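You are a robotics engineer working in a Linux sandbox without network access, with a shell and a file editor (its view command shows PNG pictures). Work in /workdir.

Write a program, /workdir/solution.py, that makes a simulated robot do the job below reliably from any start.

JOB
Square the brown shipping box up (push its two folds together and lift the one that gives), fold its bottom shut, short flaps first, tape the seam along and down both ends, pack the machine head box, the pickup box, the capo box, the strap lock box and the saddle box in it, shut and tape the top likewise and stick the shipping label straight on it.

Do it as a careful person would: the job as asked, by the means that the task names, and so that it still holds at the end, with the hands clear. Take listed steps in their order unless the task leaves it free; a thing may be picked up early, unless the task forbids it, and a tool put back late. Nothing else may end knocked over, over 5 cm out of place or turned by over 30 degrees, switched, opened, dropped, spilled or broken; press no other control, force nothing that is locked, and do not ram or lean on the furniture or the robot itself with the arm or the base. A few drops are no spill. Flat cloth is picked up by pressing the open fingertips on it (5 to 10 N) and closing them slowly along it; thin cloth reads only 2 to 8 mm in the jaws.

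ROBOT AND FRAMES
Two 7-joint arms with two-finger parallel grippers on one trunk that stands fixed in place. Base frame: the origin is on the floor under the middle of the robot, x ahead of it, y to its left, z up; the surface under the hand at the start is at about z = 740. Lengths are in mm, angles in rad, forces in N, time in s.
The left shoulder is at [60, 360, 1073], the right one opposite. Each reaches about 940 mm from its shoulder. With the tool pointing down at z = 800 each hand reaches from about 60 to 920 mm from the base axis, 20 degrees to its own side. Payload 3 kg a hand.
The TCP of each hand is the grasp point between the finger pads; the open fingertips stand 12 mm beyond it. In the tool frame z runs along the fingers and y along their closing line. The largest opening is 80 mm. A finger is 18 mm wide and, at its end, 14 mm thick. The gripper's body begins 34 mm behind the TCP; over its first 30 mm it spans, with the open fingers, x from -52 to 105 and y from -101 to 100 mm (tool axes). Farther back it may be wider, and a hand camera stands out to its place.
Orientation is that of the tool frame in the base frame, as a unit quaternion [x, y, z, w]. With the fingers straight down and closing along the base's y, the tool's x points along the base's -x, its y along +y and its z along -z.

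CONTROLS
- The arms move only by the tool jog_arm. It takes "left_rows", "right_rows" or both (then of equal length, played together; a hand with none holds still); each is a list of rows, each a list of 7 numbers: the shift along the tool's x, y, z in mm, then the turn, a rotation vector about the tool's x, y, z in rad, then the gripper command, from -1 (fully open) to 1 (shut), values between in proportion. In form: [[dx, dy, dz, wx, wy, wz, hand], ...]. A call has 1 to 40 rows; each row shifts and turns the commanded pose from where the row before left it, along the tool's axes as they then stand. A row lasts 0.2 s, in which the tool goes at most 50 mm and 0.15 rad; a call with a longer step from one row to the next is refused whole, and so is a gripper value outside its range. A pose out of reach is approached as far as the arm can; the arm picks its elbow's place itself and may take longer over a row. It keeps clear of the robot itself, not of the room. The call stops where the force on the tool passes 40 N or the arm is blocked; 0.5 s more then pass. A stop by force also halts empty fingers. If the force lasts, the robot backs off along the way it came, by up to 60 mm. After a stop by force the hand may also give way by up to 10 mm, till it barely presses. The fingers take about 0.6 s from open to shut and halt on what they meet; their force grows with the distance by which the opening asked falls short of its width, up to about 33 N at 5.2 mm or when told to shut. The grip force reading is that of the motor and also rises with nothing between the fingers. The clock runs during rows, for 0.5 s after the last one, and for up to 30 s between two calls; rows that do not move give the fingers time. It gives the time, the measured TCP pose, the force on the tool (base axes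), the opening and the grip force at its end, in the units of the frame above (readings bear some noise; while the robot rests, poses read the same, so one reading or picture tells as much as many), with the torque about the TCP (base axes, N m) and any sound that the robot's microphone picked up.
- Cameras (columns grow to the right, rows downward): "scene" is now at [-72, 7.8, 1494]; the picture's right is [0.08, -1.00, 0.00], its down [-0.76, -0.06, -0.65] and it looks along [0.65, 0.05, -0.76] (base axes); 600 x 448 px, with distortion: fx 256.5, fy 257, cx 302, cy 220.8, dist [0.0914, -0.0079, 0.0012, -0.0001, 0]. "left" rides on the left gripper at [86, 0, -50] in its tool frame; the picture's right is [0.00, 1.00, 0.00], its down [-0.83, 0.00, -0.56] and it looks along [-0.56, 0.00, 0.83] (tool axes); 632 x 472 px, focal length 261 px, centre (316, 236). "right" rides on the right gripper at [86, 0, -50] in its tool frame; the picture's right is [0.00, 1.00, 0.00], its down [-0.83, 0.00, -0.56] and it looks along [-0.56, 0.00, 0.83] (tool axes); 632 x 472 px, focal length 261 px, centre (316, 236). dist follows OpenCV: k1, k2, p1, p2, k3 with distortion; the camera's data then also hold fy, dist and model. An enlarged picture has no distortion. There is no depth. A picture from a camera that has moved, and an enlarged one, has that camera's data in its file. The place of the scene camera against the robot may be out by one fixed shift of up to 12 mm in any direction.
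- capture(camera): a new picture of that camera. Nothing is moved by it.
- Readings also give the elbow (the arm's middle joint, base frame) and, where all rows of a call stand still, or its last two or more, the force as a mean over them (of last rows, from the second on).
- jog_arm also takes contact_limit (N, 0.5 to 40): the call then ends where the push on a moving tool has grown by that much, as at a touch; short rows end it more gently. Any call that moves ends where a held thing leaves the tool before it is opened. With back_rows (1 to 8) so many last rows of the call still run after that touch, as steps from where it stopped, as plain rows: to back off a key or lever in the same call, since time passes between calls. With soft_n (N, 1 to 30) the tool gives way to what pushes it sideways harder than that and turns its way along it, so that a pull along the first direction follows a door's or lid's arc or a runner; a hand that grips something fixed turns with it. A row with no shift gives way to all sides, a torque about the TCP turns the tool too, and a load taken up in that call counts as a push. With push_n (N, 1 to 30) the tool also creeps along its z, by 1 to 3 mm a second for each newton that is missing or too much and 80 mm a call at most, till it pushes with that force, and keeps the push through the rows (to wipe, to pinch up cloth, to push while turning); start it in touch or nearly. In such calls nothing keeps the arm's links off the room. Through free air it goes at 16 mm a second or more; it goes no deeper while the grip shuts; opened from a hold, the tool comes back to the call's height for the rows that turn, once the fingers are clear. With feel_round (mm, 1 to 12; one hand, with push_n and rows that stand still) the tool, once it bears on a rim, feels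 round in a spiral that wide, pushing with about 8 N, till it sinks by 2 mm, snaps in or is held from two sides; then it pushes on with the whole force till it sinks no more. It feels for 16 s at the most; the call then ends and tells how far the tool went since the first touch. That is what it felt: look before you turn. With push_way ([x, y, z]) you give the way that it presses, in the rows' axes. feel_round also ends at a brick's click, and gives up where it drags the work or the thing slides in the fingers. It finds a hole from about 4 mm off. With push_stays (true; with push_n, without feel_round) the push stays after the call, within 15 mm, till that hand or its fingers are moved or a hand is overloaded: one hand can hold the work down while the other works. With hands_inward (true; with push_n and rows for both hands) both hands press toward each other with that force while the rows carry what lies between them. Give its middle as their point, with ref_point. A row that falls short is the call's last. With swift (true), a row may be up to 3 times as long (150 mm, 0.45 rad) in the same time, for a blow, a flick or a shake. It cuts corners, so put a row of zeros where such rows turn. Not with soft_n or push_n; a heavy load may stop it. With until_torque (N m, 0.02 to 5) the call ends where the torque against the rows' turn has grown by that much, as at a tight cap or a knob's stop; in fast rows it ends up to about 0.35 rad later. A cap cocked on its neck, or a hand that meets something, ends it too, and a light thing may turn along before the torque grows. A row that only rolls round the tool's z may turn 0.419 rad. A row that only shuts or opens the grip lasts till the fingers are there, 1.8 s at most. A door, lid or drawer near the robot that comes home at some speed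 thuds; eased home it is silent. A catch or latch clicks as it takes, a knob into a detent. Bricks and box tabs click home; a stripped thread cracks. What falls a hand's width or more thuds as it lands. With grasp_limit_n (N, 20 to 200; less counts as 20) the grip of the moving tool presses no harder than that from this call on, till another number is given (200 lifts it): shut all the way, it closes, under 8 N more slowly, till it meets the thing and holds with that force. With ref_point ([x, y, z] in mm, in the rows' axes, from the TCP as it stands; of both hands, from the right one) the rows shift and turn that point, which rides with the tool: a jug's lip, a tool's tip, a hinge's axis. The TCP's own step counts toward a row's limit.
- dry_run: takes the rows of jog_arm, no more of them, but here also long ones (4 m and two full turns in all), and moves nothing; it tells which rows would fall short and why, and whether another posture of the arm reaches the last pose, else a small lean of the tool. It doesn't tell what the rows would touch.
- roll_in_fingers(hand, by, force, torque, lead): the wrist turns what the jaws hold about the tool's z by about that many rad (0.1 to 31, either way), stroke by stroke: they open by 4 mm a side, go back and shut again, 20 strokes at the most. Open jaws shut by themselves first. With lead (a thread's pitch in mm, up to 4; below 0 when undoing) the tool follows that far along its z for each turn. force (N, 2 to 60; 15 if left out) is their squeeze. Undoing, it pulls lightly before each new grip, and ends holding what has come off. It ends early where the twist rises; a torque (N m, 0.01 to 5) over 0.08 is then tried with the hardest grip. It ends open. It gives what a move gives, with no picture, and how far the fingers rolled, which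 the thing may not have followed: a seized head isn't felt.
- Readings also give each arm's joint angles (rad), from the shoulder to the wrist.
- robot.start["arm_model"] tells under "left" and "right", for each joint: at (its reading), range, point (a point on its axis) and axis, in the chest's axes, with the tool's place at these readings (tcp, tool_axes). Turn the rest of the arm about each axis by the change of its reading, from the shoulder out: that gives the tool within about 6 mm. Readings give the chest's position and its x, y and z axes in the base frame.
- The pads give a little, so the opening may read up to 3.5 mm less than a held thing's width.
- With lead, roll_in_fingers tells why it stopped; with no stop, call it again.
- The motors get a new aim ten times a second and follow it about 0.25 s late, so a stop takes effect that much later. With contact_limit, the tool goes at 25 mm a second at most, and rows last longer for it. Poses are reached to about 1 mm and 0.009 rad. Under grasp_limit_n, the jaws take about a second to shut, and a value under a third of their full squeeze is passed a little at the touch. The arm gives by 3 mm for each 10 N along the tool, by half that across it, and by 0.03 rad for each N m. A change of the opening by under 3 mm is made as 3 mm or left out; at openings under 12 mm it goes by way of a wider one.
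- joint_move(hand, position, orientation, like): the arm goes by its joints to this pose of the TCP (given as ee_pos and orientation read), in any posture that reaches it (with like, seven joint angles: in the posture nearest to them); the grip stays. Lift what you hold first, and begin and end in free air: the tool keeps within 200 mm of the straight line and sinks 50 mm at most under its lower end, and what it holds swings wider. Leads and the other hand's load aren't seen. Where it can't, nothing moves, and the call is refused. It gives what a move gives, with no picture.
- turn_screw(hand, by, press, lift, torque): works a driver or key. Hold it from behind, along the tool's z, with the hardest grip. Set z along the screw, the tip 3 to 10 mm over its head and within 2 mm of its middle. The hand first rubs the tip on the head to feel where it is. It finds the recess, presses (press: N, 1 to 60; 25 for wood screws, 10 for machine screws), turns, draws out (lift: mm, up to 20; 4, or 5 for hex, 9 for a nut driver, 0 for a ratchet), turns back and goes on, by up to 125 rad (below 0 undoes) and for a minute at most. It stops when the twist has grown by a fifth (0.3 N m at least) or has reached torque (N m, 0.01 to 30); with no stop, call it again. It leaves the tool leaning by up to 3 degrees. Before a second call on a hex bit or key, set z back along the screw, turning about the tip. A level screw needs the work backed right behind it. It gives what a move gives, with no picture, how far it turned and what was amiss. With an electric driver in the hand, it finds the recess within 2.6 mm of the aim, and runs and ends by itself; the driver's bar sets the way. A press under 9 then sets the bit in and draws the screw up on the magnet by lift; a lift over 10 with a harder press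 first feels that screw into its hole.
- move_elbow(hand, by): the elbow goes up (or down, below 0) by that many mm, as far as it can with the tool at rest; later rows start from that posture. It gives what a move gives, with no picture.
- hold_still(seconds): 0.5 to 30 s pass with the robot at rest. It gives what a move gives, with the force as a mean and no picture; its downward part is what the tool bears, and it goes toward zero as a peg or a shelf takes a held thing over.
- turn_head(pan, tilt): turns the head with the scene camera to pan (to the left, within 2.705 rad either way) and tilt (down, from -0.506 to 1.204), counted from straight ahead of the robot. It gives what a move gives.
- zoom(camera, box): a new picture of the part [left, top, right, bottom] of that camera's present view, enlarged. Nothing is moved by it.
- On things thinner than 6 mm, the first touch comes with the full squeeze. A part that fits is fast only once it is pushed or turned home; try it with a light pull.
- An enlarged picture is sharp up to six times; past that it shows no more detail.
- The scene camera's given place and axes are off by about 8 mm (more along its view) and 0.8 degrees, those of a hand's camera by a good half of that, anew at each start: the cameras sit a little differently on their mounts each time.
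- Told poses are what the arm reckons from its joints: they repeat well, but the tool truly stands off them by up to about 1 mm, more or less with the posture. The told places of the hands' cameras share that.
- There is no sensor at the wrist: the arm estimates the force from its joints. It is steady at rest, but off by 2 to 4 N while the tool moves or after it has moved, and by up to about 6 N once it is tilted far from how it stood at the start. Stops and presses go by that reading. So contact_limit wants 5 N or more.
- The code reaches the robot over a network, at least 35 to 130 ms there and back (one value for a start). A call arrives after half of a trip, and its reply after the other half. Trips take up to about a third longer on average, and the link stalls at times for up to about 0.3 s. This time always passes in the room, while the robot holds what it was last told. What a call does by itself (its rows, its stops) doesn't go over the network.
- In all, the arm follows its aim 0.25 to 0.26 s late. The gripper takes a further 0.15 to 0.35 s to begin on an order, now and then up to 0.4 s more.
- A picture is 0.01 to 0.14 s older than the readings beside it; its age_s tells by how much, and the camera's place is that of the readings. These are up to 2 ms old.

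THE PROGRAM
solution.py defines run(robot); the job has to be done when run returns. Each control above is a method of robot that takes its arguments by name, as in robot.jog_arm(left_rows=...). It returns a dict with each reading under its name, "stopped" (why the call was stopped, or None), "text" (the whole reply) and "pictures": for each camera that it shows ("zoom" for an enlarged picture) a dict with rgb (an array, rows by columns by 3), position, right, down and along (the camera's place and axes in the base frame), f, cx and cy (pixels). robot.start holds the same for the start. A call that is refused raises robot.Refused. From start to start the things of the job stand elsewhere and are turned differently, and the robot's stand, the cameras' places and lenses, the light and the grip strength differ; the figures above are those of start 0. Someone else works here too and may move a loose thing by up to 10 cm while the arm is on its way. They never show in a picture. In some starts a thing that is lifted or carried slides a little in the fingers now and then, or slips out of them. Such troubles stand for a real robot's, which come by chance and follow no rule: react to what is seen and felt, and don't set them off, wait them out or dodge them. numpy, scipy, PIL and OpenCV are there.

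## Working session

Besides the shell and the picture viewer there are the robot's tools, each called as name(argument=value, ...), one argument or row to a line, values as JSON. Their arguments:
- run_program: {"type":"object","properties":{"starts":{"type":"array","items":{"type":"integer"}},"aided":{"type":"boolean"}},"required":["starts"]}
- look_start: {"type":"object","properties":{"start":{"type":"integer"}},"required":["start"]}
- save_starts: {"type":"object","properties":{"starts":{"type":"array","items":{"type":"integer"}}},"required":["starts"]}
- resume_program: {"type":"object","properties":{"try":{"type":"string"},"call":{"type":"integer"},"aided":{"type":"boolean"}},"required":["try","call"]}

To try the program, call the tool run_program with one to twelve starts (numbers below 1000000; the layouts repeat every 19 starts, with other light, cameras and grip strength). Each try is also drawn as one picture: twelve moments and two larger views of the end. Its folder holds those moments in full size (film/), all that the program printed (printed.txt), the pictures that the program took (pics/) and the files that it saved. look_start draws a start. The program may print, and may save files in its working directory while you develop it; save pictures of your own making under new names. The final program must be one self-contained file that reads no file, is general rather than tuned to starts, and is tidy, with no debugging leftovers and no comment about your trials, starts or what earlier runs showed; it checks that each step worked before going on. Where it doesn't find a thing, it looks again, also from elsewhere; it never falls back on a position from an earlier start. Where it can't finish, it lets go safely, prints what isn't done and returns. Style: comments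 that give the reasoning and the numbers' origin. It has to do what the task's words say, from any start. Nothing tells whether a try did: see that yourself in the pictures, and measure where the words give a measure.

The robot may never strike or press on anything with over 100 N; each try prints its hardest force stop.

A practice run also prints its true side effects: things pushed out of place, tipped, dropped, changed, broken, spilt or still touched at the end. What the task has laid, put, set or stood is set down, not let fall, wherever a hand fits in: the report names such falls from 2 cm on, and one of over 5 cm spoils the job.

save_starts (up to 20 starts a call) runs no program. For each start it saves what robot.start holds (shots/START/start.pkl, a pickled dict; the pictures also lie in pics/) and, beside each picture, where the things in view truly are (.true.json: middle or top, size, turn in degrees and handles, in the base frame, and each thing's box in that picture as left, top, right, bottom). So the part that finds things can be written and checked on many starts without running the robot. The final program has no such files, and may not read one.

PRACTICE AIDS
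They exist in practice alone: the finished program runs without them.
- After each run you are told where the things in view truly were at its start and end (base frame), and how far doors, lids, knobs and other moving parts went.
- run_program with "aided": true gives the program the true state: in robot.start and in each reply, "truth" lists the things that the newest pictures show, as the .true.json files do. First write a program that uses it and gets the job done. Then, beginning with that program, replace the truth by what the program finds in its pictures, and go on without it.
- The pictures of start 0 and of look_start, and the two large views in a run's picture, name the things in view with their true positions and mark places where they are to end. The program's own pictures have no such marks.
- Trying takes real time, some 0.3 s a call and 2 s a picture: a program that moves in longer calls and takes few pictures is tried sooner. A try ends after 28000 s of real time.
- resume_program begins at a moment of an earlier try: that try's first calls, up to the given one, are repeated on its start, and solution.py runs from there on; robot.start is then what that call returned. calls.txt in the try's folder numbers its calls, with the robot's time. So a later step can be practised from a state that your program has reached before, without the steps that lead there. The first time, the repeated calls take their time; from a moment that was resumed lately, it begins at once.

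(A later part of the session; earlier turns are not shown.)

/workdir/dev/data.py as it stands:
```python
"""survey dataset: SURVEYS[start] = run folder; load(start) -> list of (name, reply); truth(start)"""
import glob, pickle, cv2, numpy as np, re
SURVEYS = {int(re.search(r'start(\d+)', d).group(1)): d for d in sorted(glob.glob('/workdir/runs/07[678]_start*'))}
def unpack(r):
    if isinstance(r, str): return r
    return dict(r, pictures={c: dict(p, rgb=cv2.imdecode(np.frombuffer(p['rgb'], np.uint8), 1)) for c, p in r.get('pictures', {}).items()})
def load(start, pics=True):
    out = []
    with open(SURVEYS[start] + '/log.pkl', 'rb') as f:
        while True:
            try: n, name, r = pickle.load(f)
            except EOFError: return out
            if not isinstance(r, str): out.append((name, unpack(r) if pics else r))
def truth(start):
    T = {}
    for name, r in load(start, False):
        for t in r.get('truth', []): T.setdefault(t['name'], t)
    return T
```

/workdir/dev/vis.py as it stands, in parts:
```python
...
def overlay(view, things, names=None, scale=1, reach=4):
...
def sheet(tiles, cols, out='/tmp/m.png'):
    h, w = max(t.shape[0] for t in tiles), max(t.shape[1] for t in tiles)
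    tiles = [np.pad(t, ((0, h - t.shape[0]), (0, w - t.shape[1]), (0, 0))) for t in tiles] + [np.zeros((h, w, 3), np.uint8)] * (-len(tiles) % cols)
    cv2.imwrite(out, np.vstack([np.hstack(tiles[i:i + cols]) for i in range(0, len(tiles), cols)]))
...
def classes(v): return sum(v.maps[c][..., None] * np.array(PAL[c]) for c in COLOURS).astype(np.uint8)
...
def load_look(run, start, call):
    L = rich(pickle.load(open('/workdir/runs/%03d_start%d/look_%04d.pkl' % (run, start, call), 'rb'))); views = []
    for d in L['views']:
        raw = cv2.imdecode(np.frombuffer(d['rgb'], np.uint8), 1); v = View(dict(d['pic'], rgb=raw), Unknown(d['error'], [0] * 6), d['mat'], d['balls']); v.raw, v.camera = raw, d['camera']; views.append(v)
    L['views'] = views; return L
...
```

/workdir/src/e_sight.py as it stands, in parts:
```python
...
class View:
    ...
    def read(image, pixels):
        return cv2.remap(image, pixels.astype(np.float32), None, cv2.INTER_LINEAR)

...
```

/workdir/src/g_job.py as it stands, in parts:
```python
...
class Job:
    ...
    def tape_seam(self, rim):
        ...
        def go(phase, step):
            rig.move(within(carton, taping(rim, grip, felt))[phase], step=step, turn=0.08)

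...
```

View /tmp/m.png

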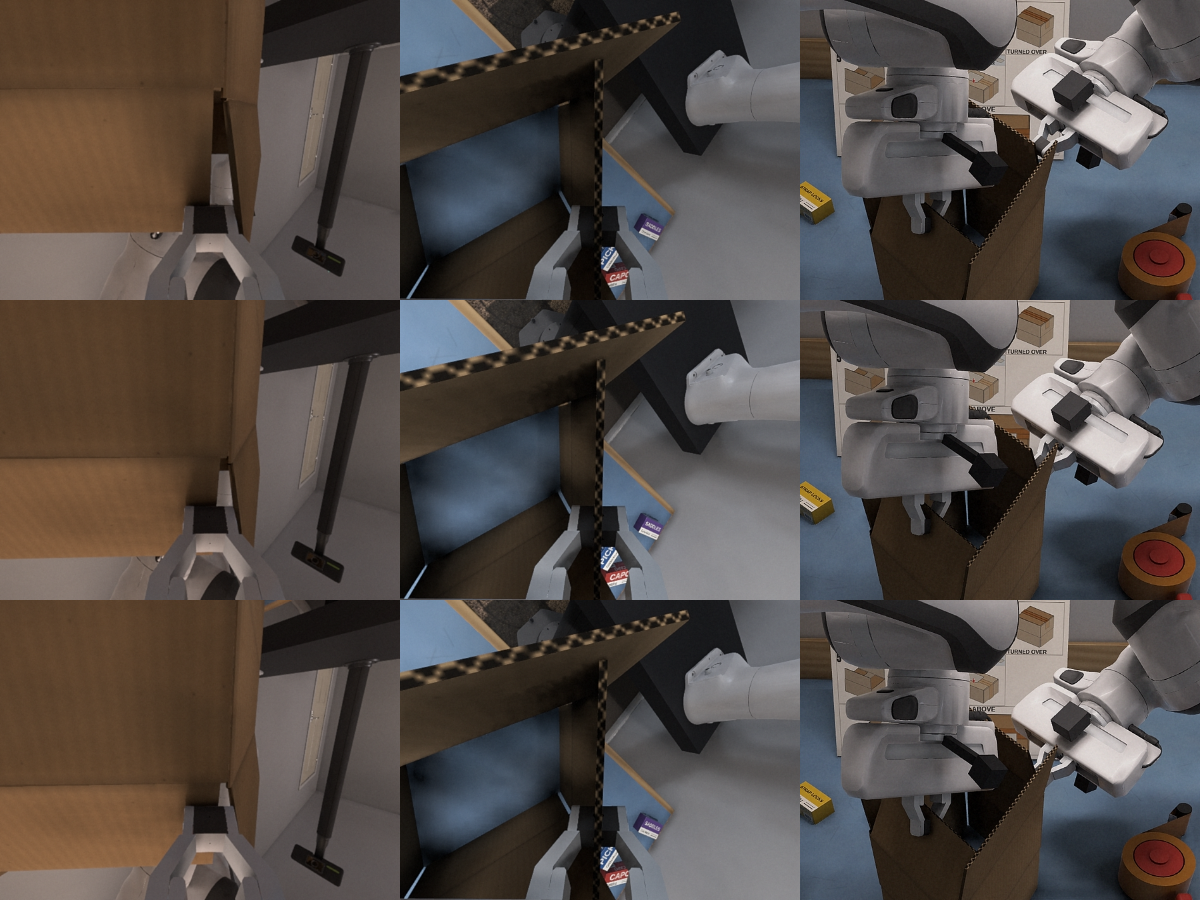

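```bash
cd /workdir; sed -n '/held #175/,/#207/p;/held #498/,/#527/p' runs/081_start52/trace.txt | cut -c1-150 | sed 's/move(within(carton, taping(rim, gr/go/; s/felt\[:\] += (press("right", carton\[/feel/; s/   */ /g' | sed 's/l F\[[^]]*\] d\[[^]]*\] w[0-9.]* | //' ; sed -n '/look #549/,$p' runs/081_start52/trace.txt | cut -c1-130
```

```text
 held #175 tape gun shift [ 2.3 -0. 9.6] turn [ 0. -2.7 -0. ] ERR [-2.8 0.2 -3.1]
 266 #176 move(chain([over, down]), step=12, r F[-0.1 1.6 -6. ] d[-0.3 0. 0.5] w22.0
 268 #177 go(1, 10) r F[ 0.5 1.3 -7.3] d[ 0.6 -0.8 0.2] w22.0
 269 #178 feel(-X, 4.5, 6 + WALL_GIVE) r F[ 0.1 0.4 -7.7] d[ 0.7 -0.3 0.2] w22.0
 270 #179 feel(-X, 4.5, 6 + WALL_GIVE) r F[ 1.1 0.2 -6.9] d[ 0.7 -0.5 0.6] w22.0
 271 #180 feel(-X, 4.5, 6 + WALL_GIVE) r F[ 0.5 0.9 -7.1] d[ 0.1 -0.2 0.2] w22.0
 272 #181 feel(-X, 4.5, 6 + WALL_GIVE) r F[ 1.2 0.9 -7.4] d[ 0.1 -0.1 0.6] w22.0
 273 #182 feel(-X, 4.5, 6 + WALL_GIVE) r F[ 0.7 0.9 -6.6] d[ 0.2 -0.3 0.3] w22.0
 274 #183 feel(-X, 4.5, 6 + WALL_GIVE) r F[ 1.3 0.1 -7. ] d[ 0.6 -1. 0.6] w22.0
 275 #184 feel(-X, 4.5, 6 + WALL_GIVE) r F[ 2. -0.5 -7.3] d[ 0.8 -1. 0.1] w22.0
 276 #185 feel(-X, 4.5, 6 + WALL_GIVE) r F[ 2.5 -1.2 -6.6] d[ 1.6 -1.4 0.6] w22.0
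 277 #186 feel(-X, 4.5, 6 + WALL_GIVE) r F[ 3.5 -1.6 -6.6] d[ 1.9 -2.1 0. ] w22.0
 278 #187 feel(-X, 4.5, 6 + WALL_GIVE) r F[ 4.2 -2. -6.5] d[ 1.9 -1.9 0.8] w22.1
 NOTE #188 jog_arm ['heard: rip, rip']
 287 #189 go(2, 5) r F[ 1. 0.2 -6.4] d[0.6 0.1 0.9] w22.0
 288 #190 feel(-Z, 10, 4 + TOP_GIVE) r F[ 0.4 0.5 -5.8] d[0.5 0.3 0.6] w22.0
 289 #191 feel(-Z, 10, 4 + TOP_GIVE) r F[ 0.6 0.7 -5.8] d[0.5 0.3 0.9] w22.0
 290 #192 feel(-Z, 10, 4 + TOP_GIVE) r F[ 0. 0.5 -3.2] d[0.5 0.3 1.1] w22.0
 NOTE #193 jog_arm ['heard: rip']
 291 #193 feel(-Z, 10, 4 + TOP_GIVE) r F[0.6 0.3 3.1] d[0.3 0.1 3.7] w22.0
 292 #194 feel(-Z, 10, 4 + TOP_GIVE) r F[0.6 0. 8.1] d[ 0.2 -0.1 5.2] w22.0
 NOTE #195 jog_arm ['heard: rip, rip']
 294 #195 go(3, 6) r F[1.6 1. 5.6] d[ 0.6 -0.5 5.4] w22.0
 296 #196 move({"left": over["left"]}, step= r F[1.6 0.5 6.3] d[ 0.6 -0.1 5.4] w22.0
 plan (-40, 40) 0.3
 303 #199 move(down, step=15, last=GENTLY) r F[0.8 1.3 5.2] d[0.2 0. 5.4] w22.0
 NOTE #200 jog_arm ['heard: rip, rip, rip, rip']
 309 #200 go(4, 10) r F[-0.6 1.5 0.3] d[ 0.6 -0.7 3. ] w22.1
 NOTE #201 jog_arm ['heard: rip']
 316 #201 go(5, 5) r F[-3.3 4.1 -6.8] d[-0.8 1.1 1.5] w22.0
 NOTE #202 jog_arm ['heard: rip']
 318 #202 go(6, 5) r F[-4. 5.9 -5.5] d[-1.7 1.7 1.5] w22.4
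 324 #203 go(7, 4) r F[-0.8 1.1 -6.6] d[ 1.5 -0.2 1. ] w22.3
 NOTE #204 jog_arm ['heard: snap']
 324 #204 move({"right": [shifted(aim["right r F[-2.6 3. -5.8] d[-0.1 0.3 2. ] w22.3
 327 #205 go(8, 8) r F[ 0.9 1.5 -6.6] d[ 1.5 -0.9 1.1] w22.3
 328 #206 move(over) r F[ 0.4 2.2 -5.3] d[ 1.7 -0.8 1.1] w22.3
 plan 0 1.5
 347 #213 move(near, step=25) r F[ 0. 0.6 -4.7] d[-0.4 0.4 -0.6] w22.0
 349 #214 move(down, step=8) r F[ 1.7 1.1 -0.9] d[-0. -0.1 1.9] w22.0
 351 #215 grip({"right": 50}) r F[ 0.7 0.4 -1.6] d[-0.4 -0.2 1.9] w50.0
 352 #216 move(lift) r F[ 0.6 0.3 -1.9] d[-0. -0.1 -0.5] w50.0
== step 7 at call 216, clock 352, real 645: turn it over
 plan (12.30730344589756,) 0.6
 posture off by 0.23
 372 #232 key = self.ready({key: within(befo r F[ 0.1 1.4 -3.6] d[ 0.3 -0.2 0.7] w80.0
 look #235 carton slr share 0.78 of 2078 moved [-1.5 1.1] 0.1 ERR [ 1.7 -1. ] 0.2 BOX [451.0, -15.0, 877.0] y-46.0 t90 bbf:90.2 btf:1.9 fbf:90.2 l
 378 #236 move(chain([over, near]), step=20) r F[ 0.6 1.7 -2.7] d[0.2 0.4 0.8] w80.0
 380 #237 move(align, step=4) r F[ 1. 1.3 -3. ] d[ 0.5 -0.4 0.8] w80.0
 381 #238 move(level, step=10) r F[ 0.2 1.1 -3.2] d[ 0.3 -0.5 0.3] w80.0
 383 #239 move(clamp, step=4) r F[-5.6 -8.4 0.7] d[-1.7 -3.9 0.5] w80.0
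 393 #241 move(turned, step=20, turn=0.1) r F[-5.6 -6.9 -2.8] d[-2. -3.5 -0.4] w80.0
 394 #242 move(down, step=5) r F[-5.1 -7.7 0.3] d[-2.1 -3.5 1. ] w80.0
 397 #243 move(away, step=10) r F[ 0.8 1.3 -4.2] d[ 0.2 -0.1 0.9] w80.0
 look #246 carton slr share 0.81 of 3303 moved [-18.4 -0.5] -0.1 ERR [ 0.6 -0.3] 0.0 BOX [450.0, -16.0, 792.0] y146.0 t90 bbf:90.2 fbf:90.2 lw:89.
== step 8 at call 246, clock 397, real 716: set it back in its place
 plan (1, 1) 1.5
 423 #265 key = self.ready({key: within(befo r F[ 0.7 -0.4 -0.3] d[0.3 0.1 0.4] w50.0
 look #268 carton slr share 0.77 of 1980 moved [ 0.3 -0. ] -0.4 ERR [ 0.4 -0.2] 0.4 BOX [450.0, -16.0, 792.0] y146.0 t90 bbf:90.2 fbf:90.2 lbf:89.9
 428 #269 move(chain([over, down]), step=25) r F[-0.5 -1.8 0.2] d[-0.5 0.7 0.3] w50.0
 430 #270 if not take({"left": BOARD, "right r F[-0.9 -1.3 -0.6] d[-0.3 0.3 0.2] w3.4
 432 #271 move(racked, step=20, turn=0.1) r F[ 0. -0.6 -0.7] d[ 0.3 0.2 -0.3] w3.4
 433 #272 move(stood) r F[-0.2 -0.6 -0.8] d[0.2 0.1 0. ] w3.4
 435 #273 grip({"left": 40, "right": 40}) r F[ 1.2 -1. -0.2] d[0.1 0.1 0. ] w40.4
 436 #274 move(away) r F[ 0.3 -1.1 -1.2] d[ 0.6 -0.6 0. ] w40.4
 look #277 carton slr share 0.70 of 1952 moved [-0.1 -0.9] -1.0 [90.] ERR [-0.9 -1.1] 1.0 BOX [450.0, -17.0, 792.0] y134.0 t90 bbf:90.2 fbf:90.2 lbf
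== step 9 at call 277, clock 436, real 778: pack the machine head box
 plan ('left', 1, 0, 0) 1.1
 455 #290 key = self.ready({key: within(befo l F[-0.4 0.4 0.4] d[-0.4 -0.1 -0.2] w80.0
 look #292 machine head box UNSEEN ['scene', 'left']
 look #299 machine head box s share 0.72 of 372 moved [-3.5 -3.1] -0.5 ERR [-1. -3.] 0.8 1s
 plan ('left', 1, 0, 0) 1.1
 look #303 machine head box sl share 0.94 of 312 moved [-1.3 -2.5] 0.2 ERR [ 0.3 -0.5] 0.6 1s
 473 #304 move(chain([over, near])) l F[1.5 0.2 0.8] d[-0.4 -0.7 0.1] w80.0
 475 #305 move(down, contact_limit=8) l F[1.2 0.8 1.8] d[0.1 0.6 0. ] w80.0
 478 #306 if not take({hand: width}, 20): l F[0.6 0. 0.9] d[ 0.1 -0.1 -0.2] w49.1
 479 #307 move(lift, step=25) l F[ 1.7 0.2 -1.2] d[-0.3 0.2 0.4] w49.1
 plan (-1, -16) 0.3
 look #312 carton slr share 0.70 of 1778 moved [2.3 1.5] 0.3 ERR [-3.1 -2.6] 0.6 BOX [450.0, -17.0, 792.0] y134.0 t90 bbf:90.2 fbf:90.2 lw:89.7 rbf
 492 #313 move(chain([over, near]), step=15) l F[ 0. -0.2 -0.7] d[-0.8 -0.2 0.4] w49.1
 493 #314 move(down, step=4, contact_limit=5 l F[ 0.9 -0.8 -0.9] d[-0.9 0.3 -0.1] w49.1
 495 #315 grip({hand: width + 10}) l F[0.7 0.1 1.5] d[-0.9 0.2 -0. ] w60.1
 497 #316 move(shove[0], step=15) l F[-0.1 1. 0.8] d[-0.8 0.4 0. ] w60.1
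 500 #317 grip({hand: 0}) l F[0. 1.1 0.7] d[-0.7 0.5 -0.1] w0.0
 502 #318 move(shove[1], step=6) l F[ 2.1 -1. 1. ] d[-0.6 0.4 0. ] w0.0
 503 #319 grip({hand: 80}) l F[1.7 1. 0.3] d[-0.6 0.1 0.2] w80.0
 505 #320 move(shove[2], step=6) l F[ 2.4 -2.3 -1. ] d[-0.1 -0.2 0.6] w79.8
 507 #321 grip({hand: 50}) l F[ 1.4 -0.9 -0.2] d[-0. 0.4 0.1] w49.7
 509 #322 move(away, step=25) l F[-0.1 0.2 -0.9] d[-0.4 0.5 0.7] w49.7
== step 10 at call 322, clock 509, real 860: pack the pickup box
 plan ('left', 1, 0, 0) 1.5
 517 #332 key = self.ready({key: within(befo l F[-0.1 1.2 1.2] d[-0.3 -0.5 -0.1] w77.7
 look #334 pickup box sl share 0.94 of 288 moved [-0.9 -2.3] 0.6 ERR [ 0.2 -0.6] 0.4 1s
 519 #335 move(chain([over, near])) l F[0.8 1.6 0.9] d[-0.9 -0.6 0.4] w77.7
 521 #336 move(down, contact_limit=8) l F[1.3 2.3 1.3] d[-0.2 -0.2 0.6] w77.7
 523 #337 if not take({hand: width}, 20): l F[1. 2.2 1.3] d[-0.2 -0.1 0.7] w47.1
 524 #338 move(lift, step=25) l F[ 2.2 0.5 -2.2] d[-0.5 -0.4 0.4] w47.1
 plan (-1, 6) -0.3
 look #344 carton slr share 0.70 of 1801 moved [-2.4 -1.7] -0.1 ERR [-0.8 -0.9] 0.8 BOX [450.0, -17.0, 792.0] y134.0 t90 bbf:90.2 lbf:89.9 lw:89.7 
 538 #345 move(chain([over, near]), step=15) l F[ 0.6 0.9 -0.5] d[-0.1 -0. -0.4] w47.0
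 539 #346 move(down, step=4, contact_limit=5 l F[-0.1 1.5 -1. ] d[ 0.4 -0.3 -0.4] w47.0
 541 #347 grip({hand: width + 10}) l F[-0.2 0.7 -0.4] d[ 0.3 -0.4 -0.3] w58.0
 543 #348 move(shove[0], step=15) l F[ 0.2 1.2 -0.6] d[-0.2 -0.4 0.5] w58.0
 546 #349 grip({hand: 0}) l F[0.4 1.6 1. ] d[-0.2 -0.2 -0.4] w0.0
 548 #350 move(shove[1], step=6) l F[-1. -0.1 0.8] d[ 0.3 0.7 -0.1] w0.0
 550 #351 grip({hand: 80}) l F[-0.3 -0.2 1.4] d[0.3 0.4 0. ] w80.0
 551 #352 move(shove[2], step=6) l F[ 1.3 1.6 -0.1] d[ 0. 0.1 -0.6] w79.9
 553 #353 grip({hand: 50}) l F[ 1.9 1.3 -0.5] d[ 0. 0.1 -0.6] w49.9
 556 #354 move(away, step=25) l F[ 0.6 -0.2 1.4] d[-0.5 -0.1 -0.4] w49.9
== step 11 at call 354, clock 556, real 918: pack the capo box
 plan ('left', 1, 0, 0) 1.5
 564 #363 key = self.ready({key: within(befo l F[0.1 0.3 0. ] d[-0.4 0.2 0.6] w69.8
 look #366 capo box slr share 0.80 of 264 moved [-2. -3.7] -0.1 ERR [ 2. -0.3] 0.1 3s
 565 #367 move(chain([over, near])) l F[0.6 0.9 0.2] d[0. 0. 0.2] w69.8
 567 #368 move(down, contact_limit=8) l F[ 0.5 -0.8 1.6] d[-0.1 -0.1 0.4] w69.8
 570 #369 if not take({hand: width}, 20): l F[ 0.5 -0.8 1.5] d[-0.2 -0.1 0.4] w39.0
 571 #370 move(lift, step=25) l F[ 0.9 0. -0.8] d[-0.1 -0.4 -0.6] w39.0
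 plan (-1, -8) -0.2
 posture off by 0.12
 posture off by 0.12
 look #376 carton slr share 0.75 of 2373 moved [-5.3 2.5] -0.4 ERR [ 0.3 -0.7] 0.2 BOX [448.0, -11.0, 792.0] y133.0 t90 bbf:90.1 fbf:90.1 lbf:89.9
 585 #377 move(chain([over, near]), step=15) l F[-0.6 1.5 1.3] d[ 0.2 -0.7 -0.4] w39.0
 NOTE #378 jog_arm ["stopped in row 3 (left hand): the force on the tool changed by as much as was asked; the commanded pose now lies on the row's l
 586 #378 move(down, step=4, contact_limit=5 l F[-0.3 1.6 3.6] d[0. 0. 0.] w39.0
 588 #379 grip({hand: width + 10}) l F[0. 1.5 3.8] d[ 0.5 0.1 -0.2] w50.0
 590 #380 move(away, step=25) l F[ 1.4 -1.5 0.1] d[0.3 0.6 0.3] w50.0
== step 12 at call 380, clock 590, real 964: pack the strap lock box
 plan ('left', -1, 0, 0) 0.6
 597 #388 key = self.ready({key: within(befo l F[1.7 0.1 2.4] d[ 0.6 -0.5 0. ] w72.0
 look #390 strap lock box sl share 0.70 of 600 moved [0.1 0.9] 0.2 ERR [4. 0.7] 1.2 2s
 599 #391 move(chain([over, near])) l F[1.5 1.7 2.6] d[-0.1 -0.2 0.2] w72.0
 601 #392 move(down, contact_limit=8) l F[ 0.2 -0.3 1.1] d[0. 0.3 0.1] w72.0
 603 #393 if not take({hand: width}, 20): l F[ 1.2 -0.4 1.7] d[0.1 0.5 0.2] w41.0
 604 #394 move(lift, step=25) l F[-0.2 -0.7 0.2] d[ 0. -0.2 0.2] w41.0
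 plan (1, 0) 0.8
 look #399 carton slr share 0.78 of 2174 moved [1.9 0. ] 0.5 ERR [-0.2 -0.7] -0.4 BOX [449.0, -12.0, 792.0] y133.0 t90 bbf:90.1 fbf:90.1 lbf:89.8 l
 618 #400 move(chain([over, near]), step=15) l F[0.6 0.2 0.9] d[ 0.2 -0.2 0.2] w41.0
 NOTE #401 jog_arm ["stopped in row 3 (left hand): the force on the tool changed by as much as was asked; the commanded pose now lies on the row's l
 619 #401 move(down, step=4, contact_limit=5 l F[1.4 0.3 2.2] d[0. 0. 0.] w41.0
 621 #402 grip({hand: width + 10}) l F[1.3 0.6 1.6] d[ 0. 0.1 -0.1] w52.0
 623 #403 move(away, step=25) l F[1. 0.8 1.1] d[-0. 0.6 -0.4] w52.0
== step 13 at call 403, clock 623, real 1009: pack the saddle box
 plan ('left', 1, -15, 22) 0.5
 633 #410 key = self.ready({key: within(befo l F[ 0.6 -0.3 -0.1] d[-0.2 -0.2 0. ] w74.0
 look #413 saddle box slr share 0.58 of 612 moved [0.9 2.1] 0.1 ERR [-4. -0.5] 0.6 3s
 636 #414 move(chain([over, near])) l F[0.6 0.1 1.5] d[-0.2 -0.1 0.9] w74.0
 637 #415 move(down, contact_limit=8) l F[0.8 0.4 0. ] d[-0.1 0.2 0.5] w74.0
 640 #416 if not take({hand: width}, 20): l F[ 1.4 -0.5 2.7] d[-0.1 0.1 0.8] w44.0
 641 #417 move(lift, step=25) l F[ 1.2 -0.6 -0.3] d[ 0.2 0.6 -0.4] w44.0
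 plan 0 1.5
 650 #422 move(near, step=25) l F[ 0.4 1.8 -0.2] d[ 0.6 0.2 -0.2] w44.0
 652 #423 move(down, step=4, contact_limit=6 l F[1.1 1.2 1.7] d[ 0.1 -0.1 1.2] w43.9
 654 #424 grip({hand: width + 20}) l F[0.5 0.3 0.8] d[ 0. -0.4 -0. ] w63.9
 655 #425 move(lift, step=25) l F[ 2. 0.8 -1.5] d[-0.9 -0.4 -0. ] w63.9
 plan ('left', 1, 0, 0) 1.5
 658 #427 key = self.ready({key: within(befo l F[1.4 2.9 0.4] d[0.1 0. 0.5] w73.9
 look #429 saddle box sl share 0.70 of 528 moved [-4.6 -0.4] -4.8 ERR [-2.4 0.2] 1.8 2s
 660 #430 move(chain([over, near])) l F[1.1 1.1 1.5] d[-0.2 0.6 0.6] w73.9
 662 #431 move(down, contact_limit=8) l F[ 0.1 -0.8 -0.3] d[ 0.2 -0.7 0.1] w73.9
 664 #432 if not take({hand: width}, 20): l F[ 0.8 -1.7 0.8] d[ 0.2 -0.7 0.4] w43.0
 666 #433 move(lift, step=25) l F[ 0.9 -0.6 -1.2] d[-0.1 0.3 0.3] w43.0
 plan (1, 0) 1.5
 look #438 carton slr share 0.81 of 2174 moved [0.2 0.2] -0.2 ERR [-0.5 -0.9] -0.2 BOX [449.0, -12.0, 792.0] y133.0 t90 bbf:90.1 fbf:90.1 lbf:89.8 
 675 #439 move(chain([over, near]), step=15) l F[0. 0.7 0.3] d[ 0.1 -0.5 0.4] w43.0
 NOTE #440 jog_arm ["stopped in row 3 (left hand): the force on the tool changed by as much as was asked; the commanded pose now lies on the row's l
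 676 #440 move(down, step=4, contact_limit=5 l F[ 1.1 0.8 -1.2] d[0. 0. 0.] w43.0
 678 #441 grip({hand: width + 10}) l F[ 1.1 0.7 -0.3] d[0. 0. 0.] w54.0
 680 #442 move(away, step=25) l F[0.3 0.1 0.5] d[ 0.4 0.6 -0.2] w54.0
== step 14 at call 442, clock 680, real 1071: fold its top shut
 plan (-1,) 0.5
 696 #450 key = self.ready({key: within(befo r F[ 0.9 -2. -2.4] d[-0.2 -0.3 -0.1] w0.0
 look #453 carton slr share 0.78 of 2282 moved [-1.7 -1.1] -0.8 ERR [1.2 0.2] 0.5 BOX [449.0, -12.0, 792.0] y133.0 t90 fbf:90.1 lbf:89.8 lw:89.7 rw
 700 #454 move(chain([over, down]), step=25) r F[ 1.4 -1.4 -2.5] d[-0.5 -0.5 0.6] w0.0
 702 #455 if not take({"left": BOARD}): l F[ 2.9 -1.2 0.8] d[0. 0.2 0.2] w3.4
 705 #456 move(bend, step=8, turn=0.06) l F[-1. 2.6 -0.4] d[ 0.1 0.2 -0.2] w3.4
 710 #457 move(push, step=8) r F[ 2.2 -2.7 4.3] d[-0.1 -0.3 3. ] w0.0
 712 #458 grip({"left": 80}) l F[-0.4 -0.3 0.7] d[ 0.1 0.3 -0.2] w79.5
 717 #459 move(hook, step=10) l F[0.7 0.8 5.3] d[ 1.4 -0.7 1.4] w79.4
 720 #460 move(across, step=25, jaws={"right r F[ 1.8 -1.3 -3.3] d[ 0.2 0.7 -0. ] w40.0
 721 #461 move(inward, step=15) r F[ 1.1 -2.5 -2.6] d[0.4 0.1 0.2] w40.0
 723 #462 if not take({"right": BOARD}): r F[-0.5 -4.2 -2.1] d[-0.1 -0.2 0.2] w3.3
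 729 #463 move(roll, step=10, turn=0.06) r F[ 0.9 -3.6 -2.7] d[-0.5 -0.3 -0.5] w3.5
 730 #464 move(lift, step=25) l F[0.3 0.5 0. ] d[-0. -0.3 0.6] w79.5
 plan 0 1.1
 737 #467 move(down, step=20) l F[2.2 1.5 2.4] d[-0.2 -0.2 0.2] w79.5
 741 #468 move(hook, step=8) r F[-0.8 -5. -3.1] d[-1. -0.5 -1. ] w3.4
 742 #469 grip({"right": 12}) r F[ 1.5 -3.5 -3.5] d[-0.9 0.5 -0.4] w12.4
 744 #470 move(leave, step=15) r F[ 0.8 -2.6 -3.1] d[-0.4 0.3 -0.2] w12.4
 746 #471 move(flat, step=10, last=GENTLY) l F[ 0.4 0.6 13.8] d[ 0.9 -1.9 7.7] w78.7
 747 #472 move(away, step=20) l F[0.6 0.4 0.4] d[ 0.4 -0.4 -0.4] w79.5
== step 15 at call 472, clock 747, real 1175: tape its top
 plan () 1.5
 762 #482 key = self.ready({key: within(befo r F[ 0.4 0.2 -1.2] d[-0.1 0.4 0. ] w50.4
 look #485 tape gun slr share 0.79 of 2229 moved [ 3.1 -1.5] -0.3 ERR [-0.7 -0.6] 0.7 4s
 766 #486 move(chain([over, near])) r F[-0.3 0.3 -1.2] d[-0.3 -0.1 0.4] w50.4
 768 #487 move(down, contact_limit=12) r F[-0.4 1. 3. ] d[-0.8 -0.2 1. ] w50.4
 770 #488 if not take({"right": HANDLE_WIDTH r F[-0.1 -0.5 2.5] d[-0.4 0.3 0.9] w22.0
 772 #489 move(lift, step=20) r F[-1.1 0.4 -4.9] d[-0.6 -0.3 0.6] w22.0
 plan (0, 40) 0.6
 look #495 carton sl share 0.68 of 1188 moved [-4.9 -4.1] -0.4 ERR [4.1 2.1] 1.0 BOX [446.0, -12.0, 792.0] y133.0 t90 bbf:90 btf:39.1 fbf:90 ftf:39
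 held #498 tape gun shift [1.7 0. 9.5] turn [ 0. -2.4 -0. ] ERR [-1.8 0.2 -2.8]
 held #498 tape gun shift [1.7 0. 9.5] turn [ 0. -2.4 -0. ] ERR [-1.8 0.2 -2.8]
 789 #499 move(chain([over, down]), step=12, r F[ 0.3 1.4 -7.7] d[ 0. -0.8 0.1] w22.0
 789 #499 move(chain([over, down]), step=12, r F[ 0.3 1.4 -7.7] d[ 0. -0.8 0.1] w22.0
 790 #500 go(1, 10) r F[-0.1 1.4 -8.5] d[ 0.1 -0.3 -0.4] w22.0
 790 #500 go(1, 10) r F[-0.1 1.4 -8.5] d[ 0.1 -0.3 -0.4] w22.0
 792 #501 feel(-X, 4.5, 6 + WALL_GIVE) r F[-0.4 1.5 -7.6] d[ 0.5 -0.5 0. ] w22.0
 792 #501 feel(-X, 4.5, 6 + WALL_GIVE) r F[-0.4 1.5 -7.6] d[ 0.5 -0.5 0. ] w22.0
 NOTE #502 jog_arm ['heard: rip']
 NOTE #502 jog_arm ['heard: rip']
 792 #502 feel(-X, 4.5, 6 + WALL_GIVE) r F[ 0.2 1. -7.6] d[ 0.7 -0.9 0.2] w22.0
 792 #502 feel(-X, 4.5, 6 + WALL_GIVE) r F[ 0.2 1. -7.6] d[ 0.7 -0.9 0.2] w22.0
 793 #503 feel(-X, 4.5, 6 + WALL_GIVE) r F[ 1.4 0.3 -7.4] d[ 0.9 -0.9 -0.2] w22.0
 793 #503 feel(-X, 4.5, 6 + WALL_GIVE) r F[ 1.4 0.3 -7.4] d[ 0.9 -0.9 -0.2] w22.0
 794 #504 feel(-X, 4.5, 6 + WALL_GIVE) r F[ 2.1 -0.9 -7.6] d[ 0.6 -1.7 0. ] w22.0
 794 #504 feel(-X, 4.5, 6 + WALL_GIVE) r F[ 2.1 -0.9 -7.6] d[ 0.6 -1.7 0. ] w22.0
 795 #505 feel(-X, 4.5, 6 + WALL_GIVE) r F[ 2.5 -1.8 -7.4] d[ 1.5 -2. 0.1] w22.0
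 795 #505 feel(-X, 4.5, 6 + WALL_GIVE) r F[ 2.5 -1.8 -7.4] d[ 1.5 -2. 0.1] w22.0
 NOTE #506 jog_arm ['heard: snap, rip, rip']
 NOTE #506 jog_arm ['heard: snap, rip, rip']
 805 #507 go(2, 5) r F[-0.4 1.6 -6.5] d[ 0.3 0.3 -0.7] w22.0
 805 #507 go(2, 5) r F[-0.4 1.6 -6.5] d[ 0.3 0.3 -0.7] w22.0
 806 #508 feel(-Z, 10, 4 + TOP_GIVE) r F[ 0.5 1.4 -6.2] d[-0.6 0.1 -0.2] w22.0
 806 #508 feel(-Z, 10, 4 + TOP_GIVE) r F[ 0.5 1.4 -6.2] d[-0.6 0.1 -0.2] w22.0
 807 #509 feel(-Z, 10, 4 + TOP_GIVE) r F[ 0.5 0.7 -6.1] d[-0.5 0.3 -0.2] w22.0
 807 #509 feel(-Z, 10, 4 + TOP_GIVE) r F[ 0.5 0.7 -6.1] d[-0.5 0.3 -0.2] w22.0
 808 #510 feel(-Z, 10, 4 + TOP_GIVE) r F[ 0.5 0.6 -6.3] d[-0.3 -0.1 -0.4] w22.0
 808 #510 feel(-Z, 10, 4 + TOP_GIVE) r F[ 0.5 0.6 -6.3] d[-0.3 -0.1 -0.4] w22.0
 NOTE #511 jog_arm ['heard: rip']
 NOTE #511 jog_arm ['heard: rip']
 809 #511 feel(-Z, 10, 4 + TOP_GIVE) r F[1.1 0.6 1.3] d[-0.5 -0.5 1.9] w22.0
 809 #511 feel(-Z, 10, 4 + TOP_GIVE) r F[1.1 0.6 1.3] d[-0.5 -0.5 1.9] w22.0
 810 #512 feel(-Z, 10, 4 + TOP_GIVE) r F[1.5 0.5 4.9] d[-0.7 -0.5 3.4] w22.0
 810 #512 feel(-Z, 10, 4 + TOP_GIVE) r F[1.5 0.5 4.9] d[-0.7 -0.5 3.4] w22.0
 NOTE #513 jog_arm ['heard: rip']
 NOTE #513 jog_arm ['heard: rip']
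 812 #513 go(3, 6) r F[ 2.9 -0.5 4. ] d[-0.1 -0.7 3.4] w22.0
 812 #513 go(3, 6) r F[ 2.9 -0.5 4. ] d[-0.1 -0.7 3.4] w22.0
 814 #514 move({"left": over["left"]}, step= r F[ 2.8 -0.3 4.3] d[ 0.1 -0.8 3.3] w22.0
 814 #514 move({"left": over["left"]}, step= r F[ 2.8 -0.3 4.3] d[ 0.1 -0.8 3.3] w22.0
 plan (0, 55) 1.2
 plan (0, 55) 1.2
 827 #520 move(down, step=15, last=GENTLY) l F[ 0.4 0.4 12.7] d[ 1.4 -0. 5. ] w79.5
 827 #520 move(down, step=15, last=GENTLY) l F[ 0.4 0.4 12.7] d[ 1.4 -0. 5. ] w79.5
 NOTE #521 jog_arm ['heard: rip, rip, rip, rip, rip']
 NOTE #521 jog_arm ['heard: rip, rip, rip, rip, rip']
 833 #521 go(4, 10) r F[0.5 1.3 0.1] d[-1.3 -0.8 0.9] w22.0
 833 #521 go(4, 10) r F[0.5 1.3 0.1] d[-1.3 -0.8 0.9] w22.0
 NOTE #522 jog_arm ['heard: rip']
 NOTE #522 jog_arm ['heard: rip']
 840 #522 go(5, 5) r F[-3.3 5.4 -5.9] d[-3.3 1.1 -0.5] w22.1
 840 #522 go(5, 5) r F[-3.3 5.4 -5.9] d[-3.3 1.1 -0.5] w22.1
 NOTE #523 jog_arm ['heard: rip, snap, rip']
 NOTE #523 jog_arm ['heard: rip, snap, rip']
 843 #523 go(6, 5) r F[-4.3 5.7 -5.9] d[-3.4 0.8 -0.5] w23.0
 843 #523 go(6, 5) r F[-4.3 5.7 -5.9] d[-3.4 0.8 -0.5] w23.0
 NOTE #524 jog_arm ['heard: snap']
 NOTE #524 jog_arm ['heard: snap']
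 848 #524 go(7, 4) r F[-3.2 3.5 -5. ] d[-1.2 -0. -0.1] w22.6
 848 #524 go(7, 4) r F[-3.2 3.5 -5. ] d[-1.2 -0. -0.1] w22.6
 850 #525 go(8, 8) r F[ 1.1 0.4 -7.2] d[ 0.2 -1.2 -0.7] w22.2
 850 #525 go(8, 8) r F[ 1.1 0.4 -7.2] d[ 0.2 -1.2 -0.7] w22.2
 851 #526 move(over) r F[ 0.7 1.3 -7.3] d[ 0.5 -1.2 -0.6] w22.2
 851 #526 move(over) r F[ 0.7 1.3 -7.3] d[ 0.5 -1.2 -0.6] w22.2
 plan 0 1.5
 plan 0 1.5
 864 #531 move(near, step=25) r F[ 0.5 0. -5.1] d[-0.2 -0.1 -0.5] w22.1
 864 #531 move(near, step=25) r F[ 0.5 0. -5.1] d[-0.2 -0.1 -0.5] w22.1
 866 #532 move(down, step=8) r F[1.2 1.9 2.5] d[-0.1 -0.3 2.7] w22.0
 866 #532 move(down, step=8) r F[1.2 1.9 2.5] d[-0.1 -0.3 2.7] w22.0
 868 #533 grip({"right": 50}) r F[ 0.2 0.8 -1.5] d[-0.1 -0.4 2.8] w50.0
 868 #533 grip({"right": 50}) r F[ 0.2 0.8 -1.5] d[-0.1 -0.4 2.8] w50.0
 869 #534 move(lift) r F[ 0.1 1.4 -0.5] d[-0.3 -0.5 -0. ] w50.0
 869 #534 move(lift) r F[ 0.1 1.4 -0.5] d[-0.3 -0.5 -0. ] w50.0
== step 16 at call 534, clock 869, real 1386: stick the label on
== step 16 at call 534, clock 869, real 1386: stick the label on
 look #536 label s share 0.54 of 82 moved [ -59.6 -130.7] 66.6 ERR [136.8 -22.2] -65.9 1s
 look #536 label s share 0.54 of 82 moved [ -59.6 -130.7] 66.6 ERR [136.8 -22.2] -65.9 1s
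 plan (1,) 1.5
 plan (1,) 1.5
 876 #540 key = self.ready({key: within(befo r F[ 0.2 1. -1. ] d[ 0.5 -0.4 0.3] w40.0
 876 #540 key = self.ready({key: within(befo r F[ 0.2 1. -1. ] d[ 0.5 -0.4 0.3] w40.0
 look #543 label slr share 0.73 of 3060 moved [143.4 -2.4] -66.6 ERR [ 6.6 -0.1] 0.7 3s
 look #543 label slr share 0.73 of 3060 moved [143.4 -2.4] -66.6 ERR [ 6.6 -0.1] 0.7 3s
 plan (1,) 1.5
 plan (1,) 1.5
 look #549 label slr share 0.64 of 2010 moved [7.3 0.8] 0.3 ERR [-0.7 -1. ] 0.3 3s
 look #549 label slr share 0.64 of 2010 moved [7.3 0.8] 0.3 ERR [-0.7 -1. ] 0.3 3s
 888 #550 move(chain([over, under]), step=20 r F[-0.3 0.6 -0.6] d[-0.3 -0.7 -0.2] w40.0
 888 #550 move(chain([over, under]), step=20 r F[-0.3 0.6 -0.6] d[-0.3 -0.7 -0.2] w40.0
 890 #551 move(pinch, step=4, jaws={"right": r F[-6.9 1.4 5.5] d[-1. -0.7 2.4] w20.4
 890 #551 move(pinch, step=4, jaws={"right": r F[-6.9 1.4 5.5] d[-1. -0.7 2.4] w20.4
 891 #552 grip({"right": 12}) r F[ 0.3 1.2 -0.7] d[-0.2 -0.6 -0.1] w12.5
 891 #552 grip({"right": 12}) r F[ 0.3 1.2 -0.7] d[-0.2 -0.6 -0.1] w12.5
 893 #553 grip({"right": 0}) r F[-0.5 0.8 -0.8] d[-0.3 -0.5 -0.1] w0.4
 893 #553 grip({"right": 0}) r F[-0.5 0.8 -0.8] d[-0.3 -0.5 -0.1] w0.4
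 900 #554 move(peel, step=5) r F[ 0.5 0.7 -1.5] d[ 0.2 -0.6 0. ] w0.4
 900 #554 move(peel, step=5) r F[ 0.5 0.7 -1.5] d[ 0.2 -0.6 0. ] w0.4
 plan (0, 1) 1.5
 plan (0, 1) 1.5
 look #560 carton slr share 0.74 of 1281 moved [3.4 3. ] 0.5 ERR [ 0.6 -1. ] 0.5 BOX [446.0, -12.0, 792.0] y133.0 t90 bbf:90 btf:90.2 fbf:90 ftf:90
 look #560 carton slr share 0.74 of 1281 moved [3.4 3. ] 0.5 ERR [ 0.6 -1. ] 0.5 BOX [446.0, -12.0, 792.0] y133.0 t90 bbf:90 btf:90.2 fbf:90 ftf:90
 912 #561 move(chain([over, near]), step=15) r F[ 0.6 0.2 -0.6] d[-0. -1. -0.1] w0.4
 912 #561 move(chain([over, near]), step=15) r F[ 0.6 0.2 -0.6] d[-0. -1. -0.1] w0.4
 917 #562 move(laid, step=4, turn=0.05) r F[ 1.1 -1.7 -0.3] d[ 0.3 -0.6 0. ] w0.4
 917 #562 move(laid, step=4, turn=0.05) r F[ 1.1 -1.7 -0.3] d[ 0.3 -0.6 0. ] w0.4
 919 #563 grip({"right": 20}) r F[ 1.1 -1.7 -0.3] d[ 0.3 -0.7 0.1] w20.4
 919 #563 grip({"right": 20}) r F[ 1.1 -1.7 -0.3] d[ 0.3 -0.7 0.1] w20.4
 923 #564 move(away, step=6) r F[ 0.3 0. -0.8] d[-0. -0.7 -0.5] w20.4
 923 #564 move(away, step=6) r F[ 0.3 0. -0.8] d[-0. -0.7 -0.5] w20.4
 plan (1,) 1.5
 plan (1,) 1.5
 927 #566 key = self.ready({key: within(befo r F[ 0.2 -0.5 -0.8] d[ 0.5 -0.3 0. ] w40.4
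 927 #566 key = self.ready({key: within(befo r F[ 0.2 -0.5 -0.8] d[ 0.5 -0.3 0. ] w40.4
 look #569 carton slr share 0.73 of 2539 moved [-0.8 -2.2] -0.1 ERR [1.5 1.2] 0.7 BOX [446.0, -12.0, 792.0] y133.0 t90 bbf:90 btf:90.2 fbf:90 ftf:9
 look #569 carton slr share 0.73 of 2539 moved [-0.8 -2.2] -0.1 ERR [1.5 1.2] 0.7 BOX [446.0, -12.0, 792.0] y133.0 t90 bbf:90 btf:90.2 fbf:90 ftf:9
 932 #570 move(chain([over, near])) r F[ 0.9 -0.9 0. ] d[ 0.1 -0.8 -0.4] w40.4
 932 #570 move(chain([over, near])) r F[ 0.9 -0.9 0. ] d[ 0.1 -0.8 -0.4] w40.4
 937 #571 move(dabs, step=12) r F[ 0.6 -2. -1.1] d[-0.3 -0.6 0.5] w40.4
 937 #571 move(dabs, step=12) r F[ 0.6 -2. -1.1] d[-0.3 -0.6 0.5] w40.4
 938 #572 move(away) r F[-0.8 0.4 -1.3] d[-0.5 -1. 0.3] w40.4
 938 #572 move(away) r F[-0.8 0.4 -1.3] d[-0.5 -1. 0.3] w40.4
 peek #573 end BOX [446.0, -12.0, 792.0] y133.0 t90 bbf:90 btf:90.2 fbf:90 ftf:90.2 ltf:89.9 lw:89.7 rtf:89.9 rw:89.7
 peek #573 end BOX [446.0, -12.0, 792.0] y133.0 t90 bbf:90 btf:90.2 fbf:90 ftf:90.2 ltf:89.9 lw:89.7 rtf:89.9 rw:89.7
   look #549 label slr share 0.64 of 2010 moved [7.3 0.8] 0.3  ERR [-0.7 -1. ] 0.3  3s
   888 #550 move(chain([over, under]), step=20 r F[-0.3  0.6 -0.6] d[-0.3 -0.7 -0.2] w40.0
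   890 #551 move(pinch, step=4, jaws={"right": r F[-6.9  1.4  5.5] d[-1.  -0.7  2.4] w20.4
   891 #552 grip({"right": 12})                r F[ 0.3  1.2 -0.7] d[-0.2 -0.6 -0.1] w12.5
   893 #553 grip({"right": 0})                 r F[-0.5  0.8 -0.8] d[-0.3 -0.5 -0.1] w0.4
   900 #554 move(peel, step=5)                 r F[ 0.5  0.7 -1.5] d[ 0.2 -0.6  0. ] w0.4
   plan (0, 1) 1.5
   look #560 carton slr share 0.74 of 1281 moved [3.4 3. ] 0.5  ERR [ 0.6 -1. ] 0.5 BOX [446.0, -12.0, 792.0] y133.0 t90 bbf:90 bt
   912 #561 move(chain([over, near]), step=15) r F[ 0.6  0.2 -0.6] d[-0.  -1.  -0.1] w0.4
   917 #562 move(laid, step=4, turn=0.05)      r F[ 1.1 -1.7 -0.3] d[ 0.3 -0.6  0. ] w0.4
   919 #563 grip({"right": 20})                r F[ 1.1 -1.7 -0.3] d[ 0.3 -0.7  0.1] w20.4
   923 #564 move(away, step=6)                 r F[ 0.3  0.  -0.8] d[-0.  -0.7 -0.5] w20.4
   plan (1,) 1.5
   927 #566 key = self.ready({key: within(befo r F[ 0.2 -0.5 -0.8] d[ 0.5 -0.3  0. ] w40.4
   look #569 carton slr share 0.73 of 2539 moved [-0.8 -2.2] -0.1  ERR [1.5 1.2] 0.7 BOX [446.0, -12.0, 792.0] y133.0 t90 bbf:90 b
   932 #570 move(chain([over, near]))          r F[ 0.9 -0.9  0. ] d[ 0.1 -0.8 -0.4] w40.4
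   937 #571 move(dabs, step=12)                r F[ 0.6 -2.  -1.1] d[-0.3 -0.6  0.5] w40.4
   938 #572 move(away)                         r F[-0.8  0.4 -1.3] d[-0.5 -1.   0.3] w40.4
      peek #573 end BOX [446.0, -12.0, 792.0] y133.0 t90 bbf:90 btf:90.2 fbf:90 ftf:90.2 ltf:89.9 lw:89.7 rtf:89.9 rw:89.7
```

```bash
cd /workdir; python3 - <<'E'
exec(open('/workdir/dev/vis.py').read())
T=[]
for c in (549,560,569):
    L=load_look(81,52,c)
    for v in L['views']:
        if v.camera!='left': T.append(cv2.resize(v.raw[:,:,::-1],(420,314)))
sheet([T[0],T[2],T[4],T[1],T[3],T[5]],3)
E
```

```text
(no output)
```

View /tmp/m.png

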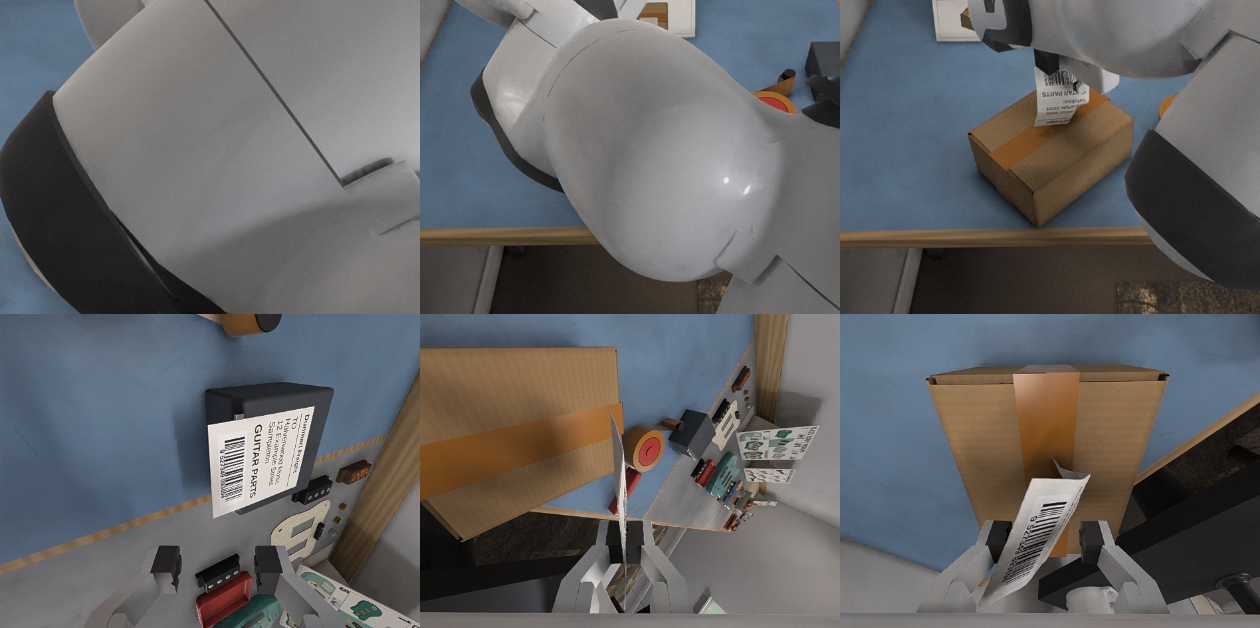

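```bash
cd /workdir; python3 - <<'E'
exec(open('/workdir/dev/vis.py').read())
T=[]
L=load_look(81,52,292); th=dict(L['things']); th[L['name']]=L['before']
for v in L['views']: T.append(cv2.resize(overlay(v,th,[L['name']],reach=16),(420,314)))
T.append(cv2.resize(classes(L['views'][1]),(420,314)))
L=load_look(81,44,8); T.append(cv2.resize(overlay(L['views'][0],L['things'],[L['name']]),(420,314)))
T.append(cv2.resize(cv2.imread('runs/081_start44/pics/007_zoom.png'),(420,314)))
T.append(cv2.resize(classes(L['views'][0]),(420,314)))
sheet(T,3)
E
```

```text
(no output)
```

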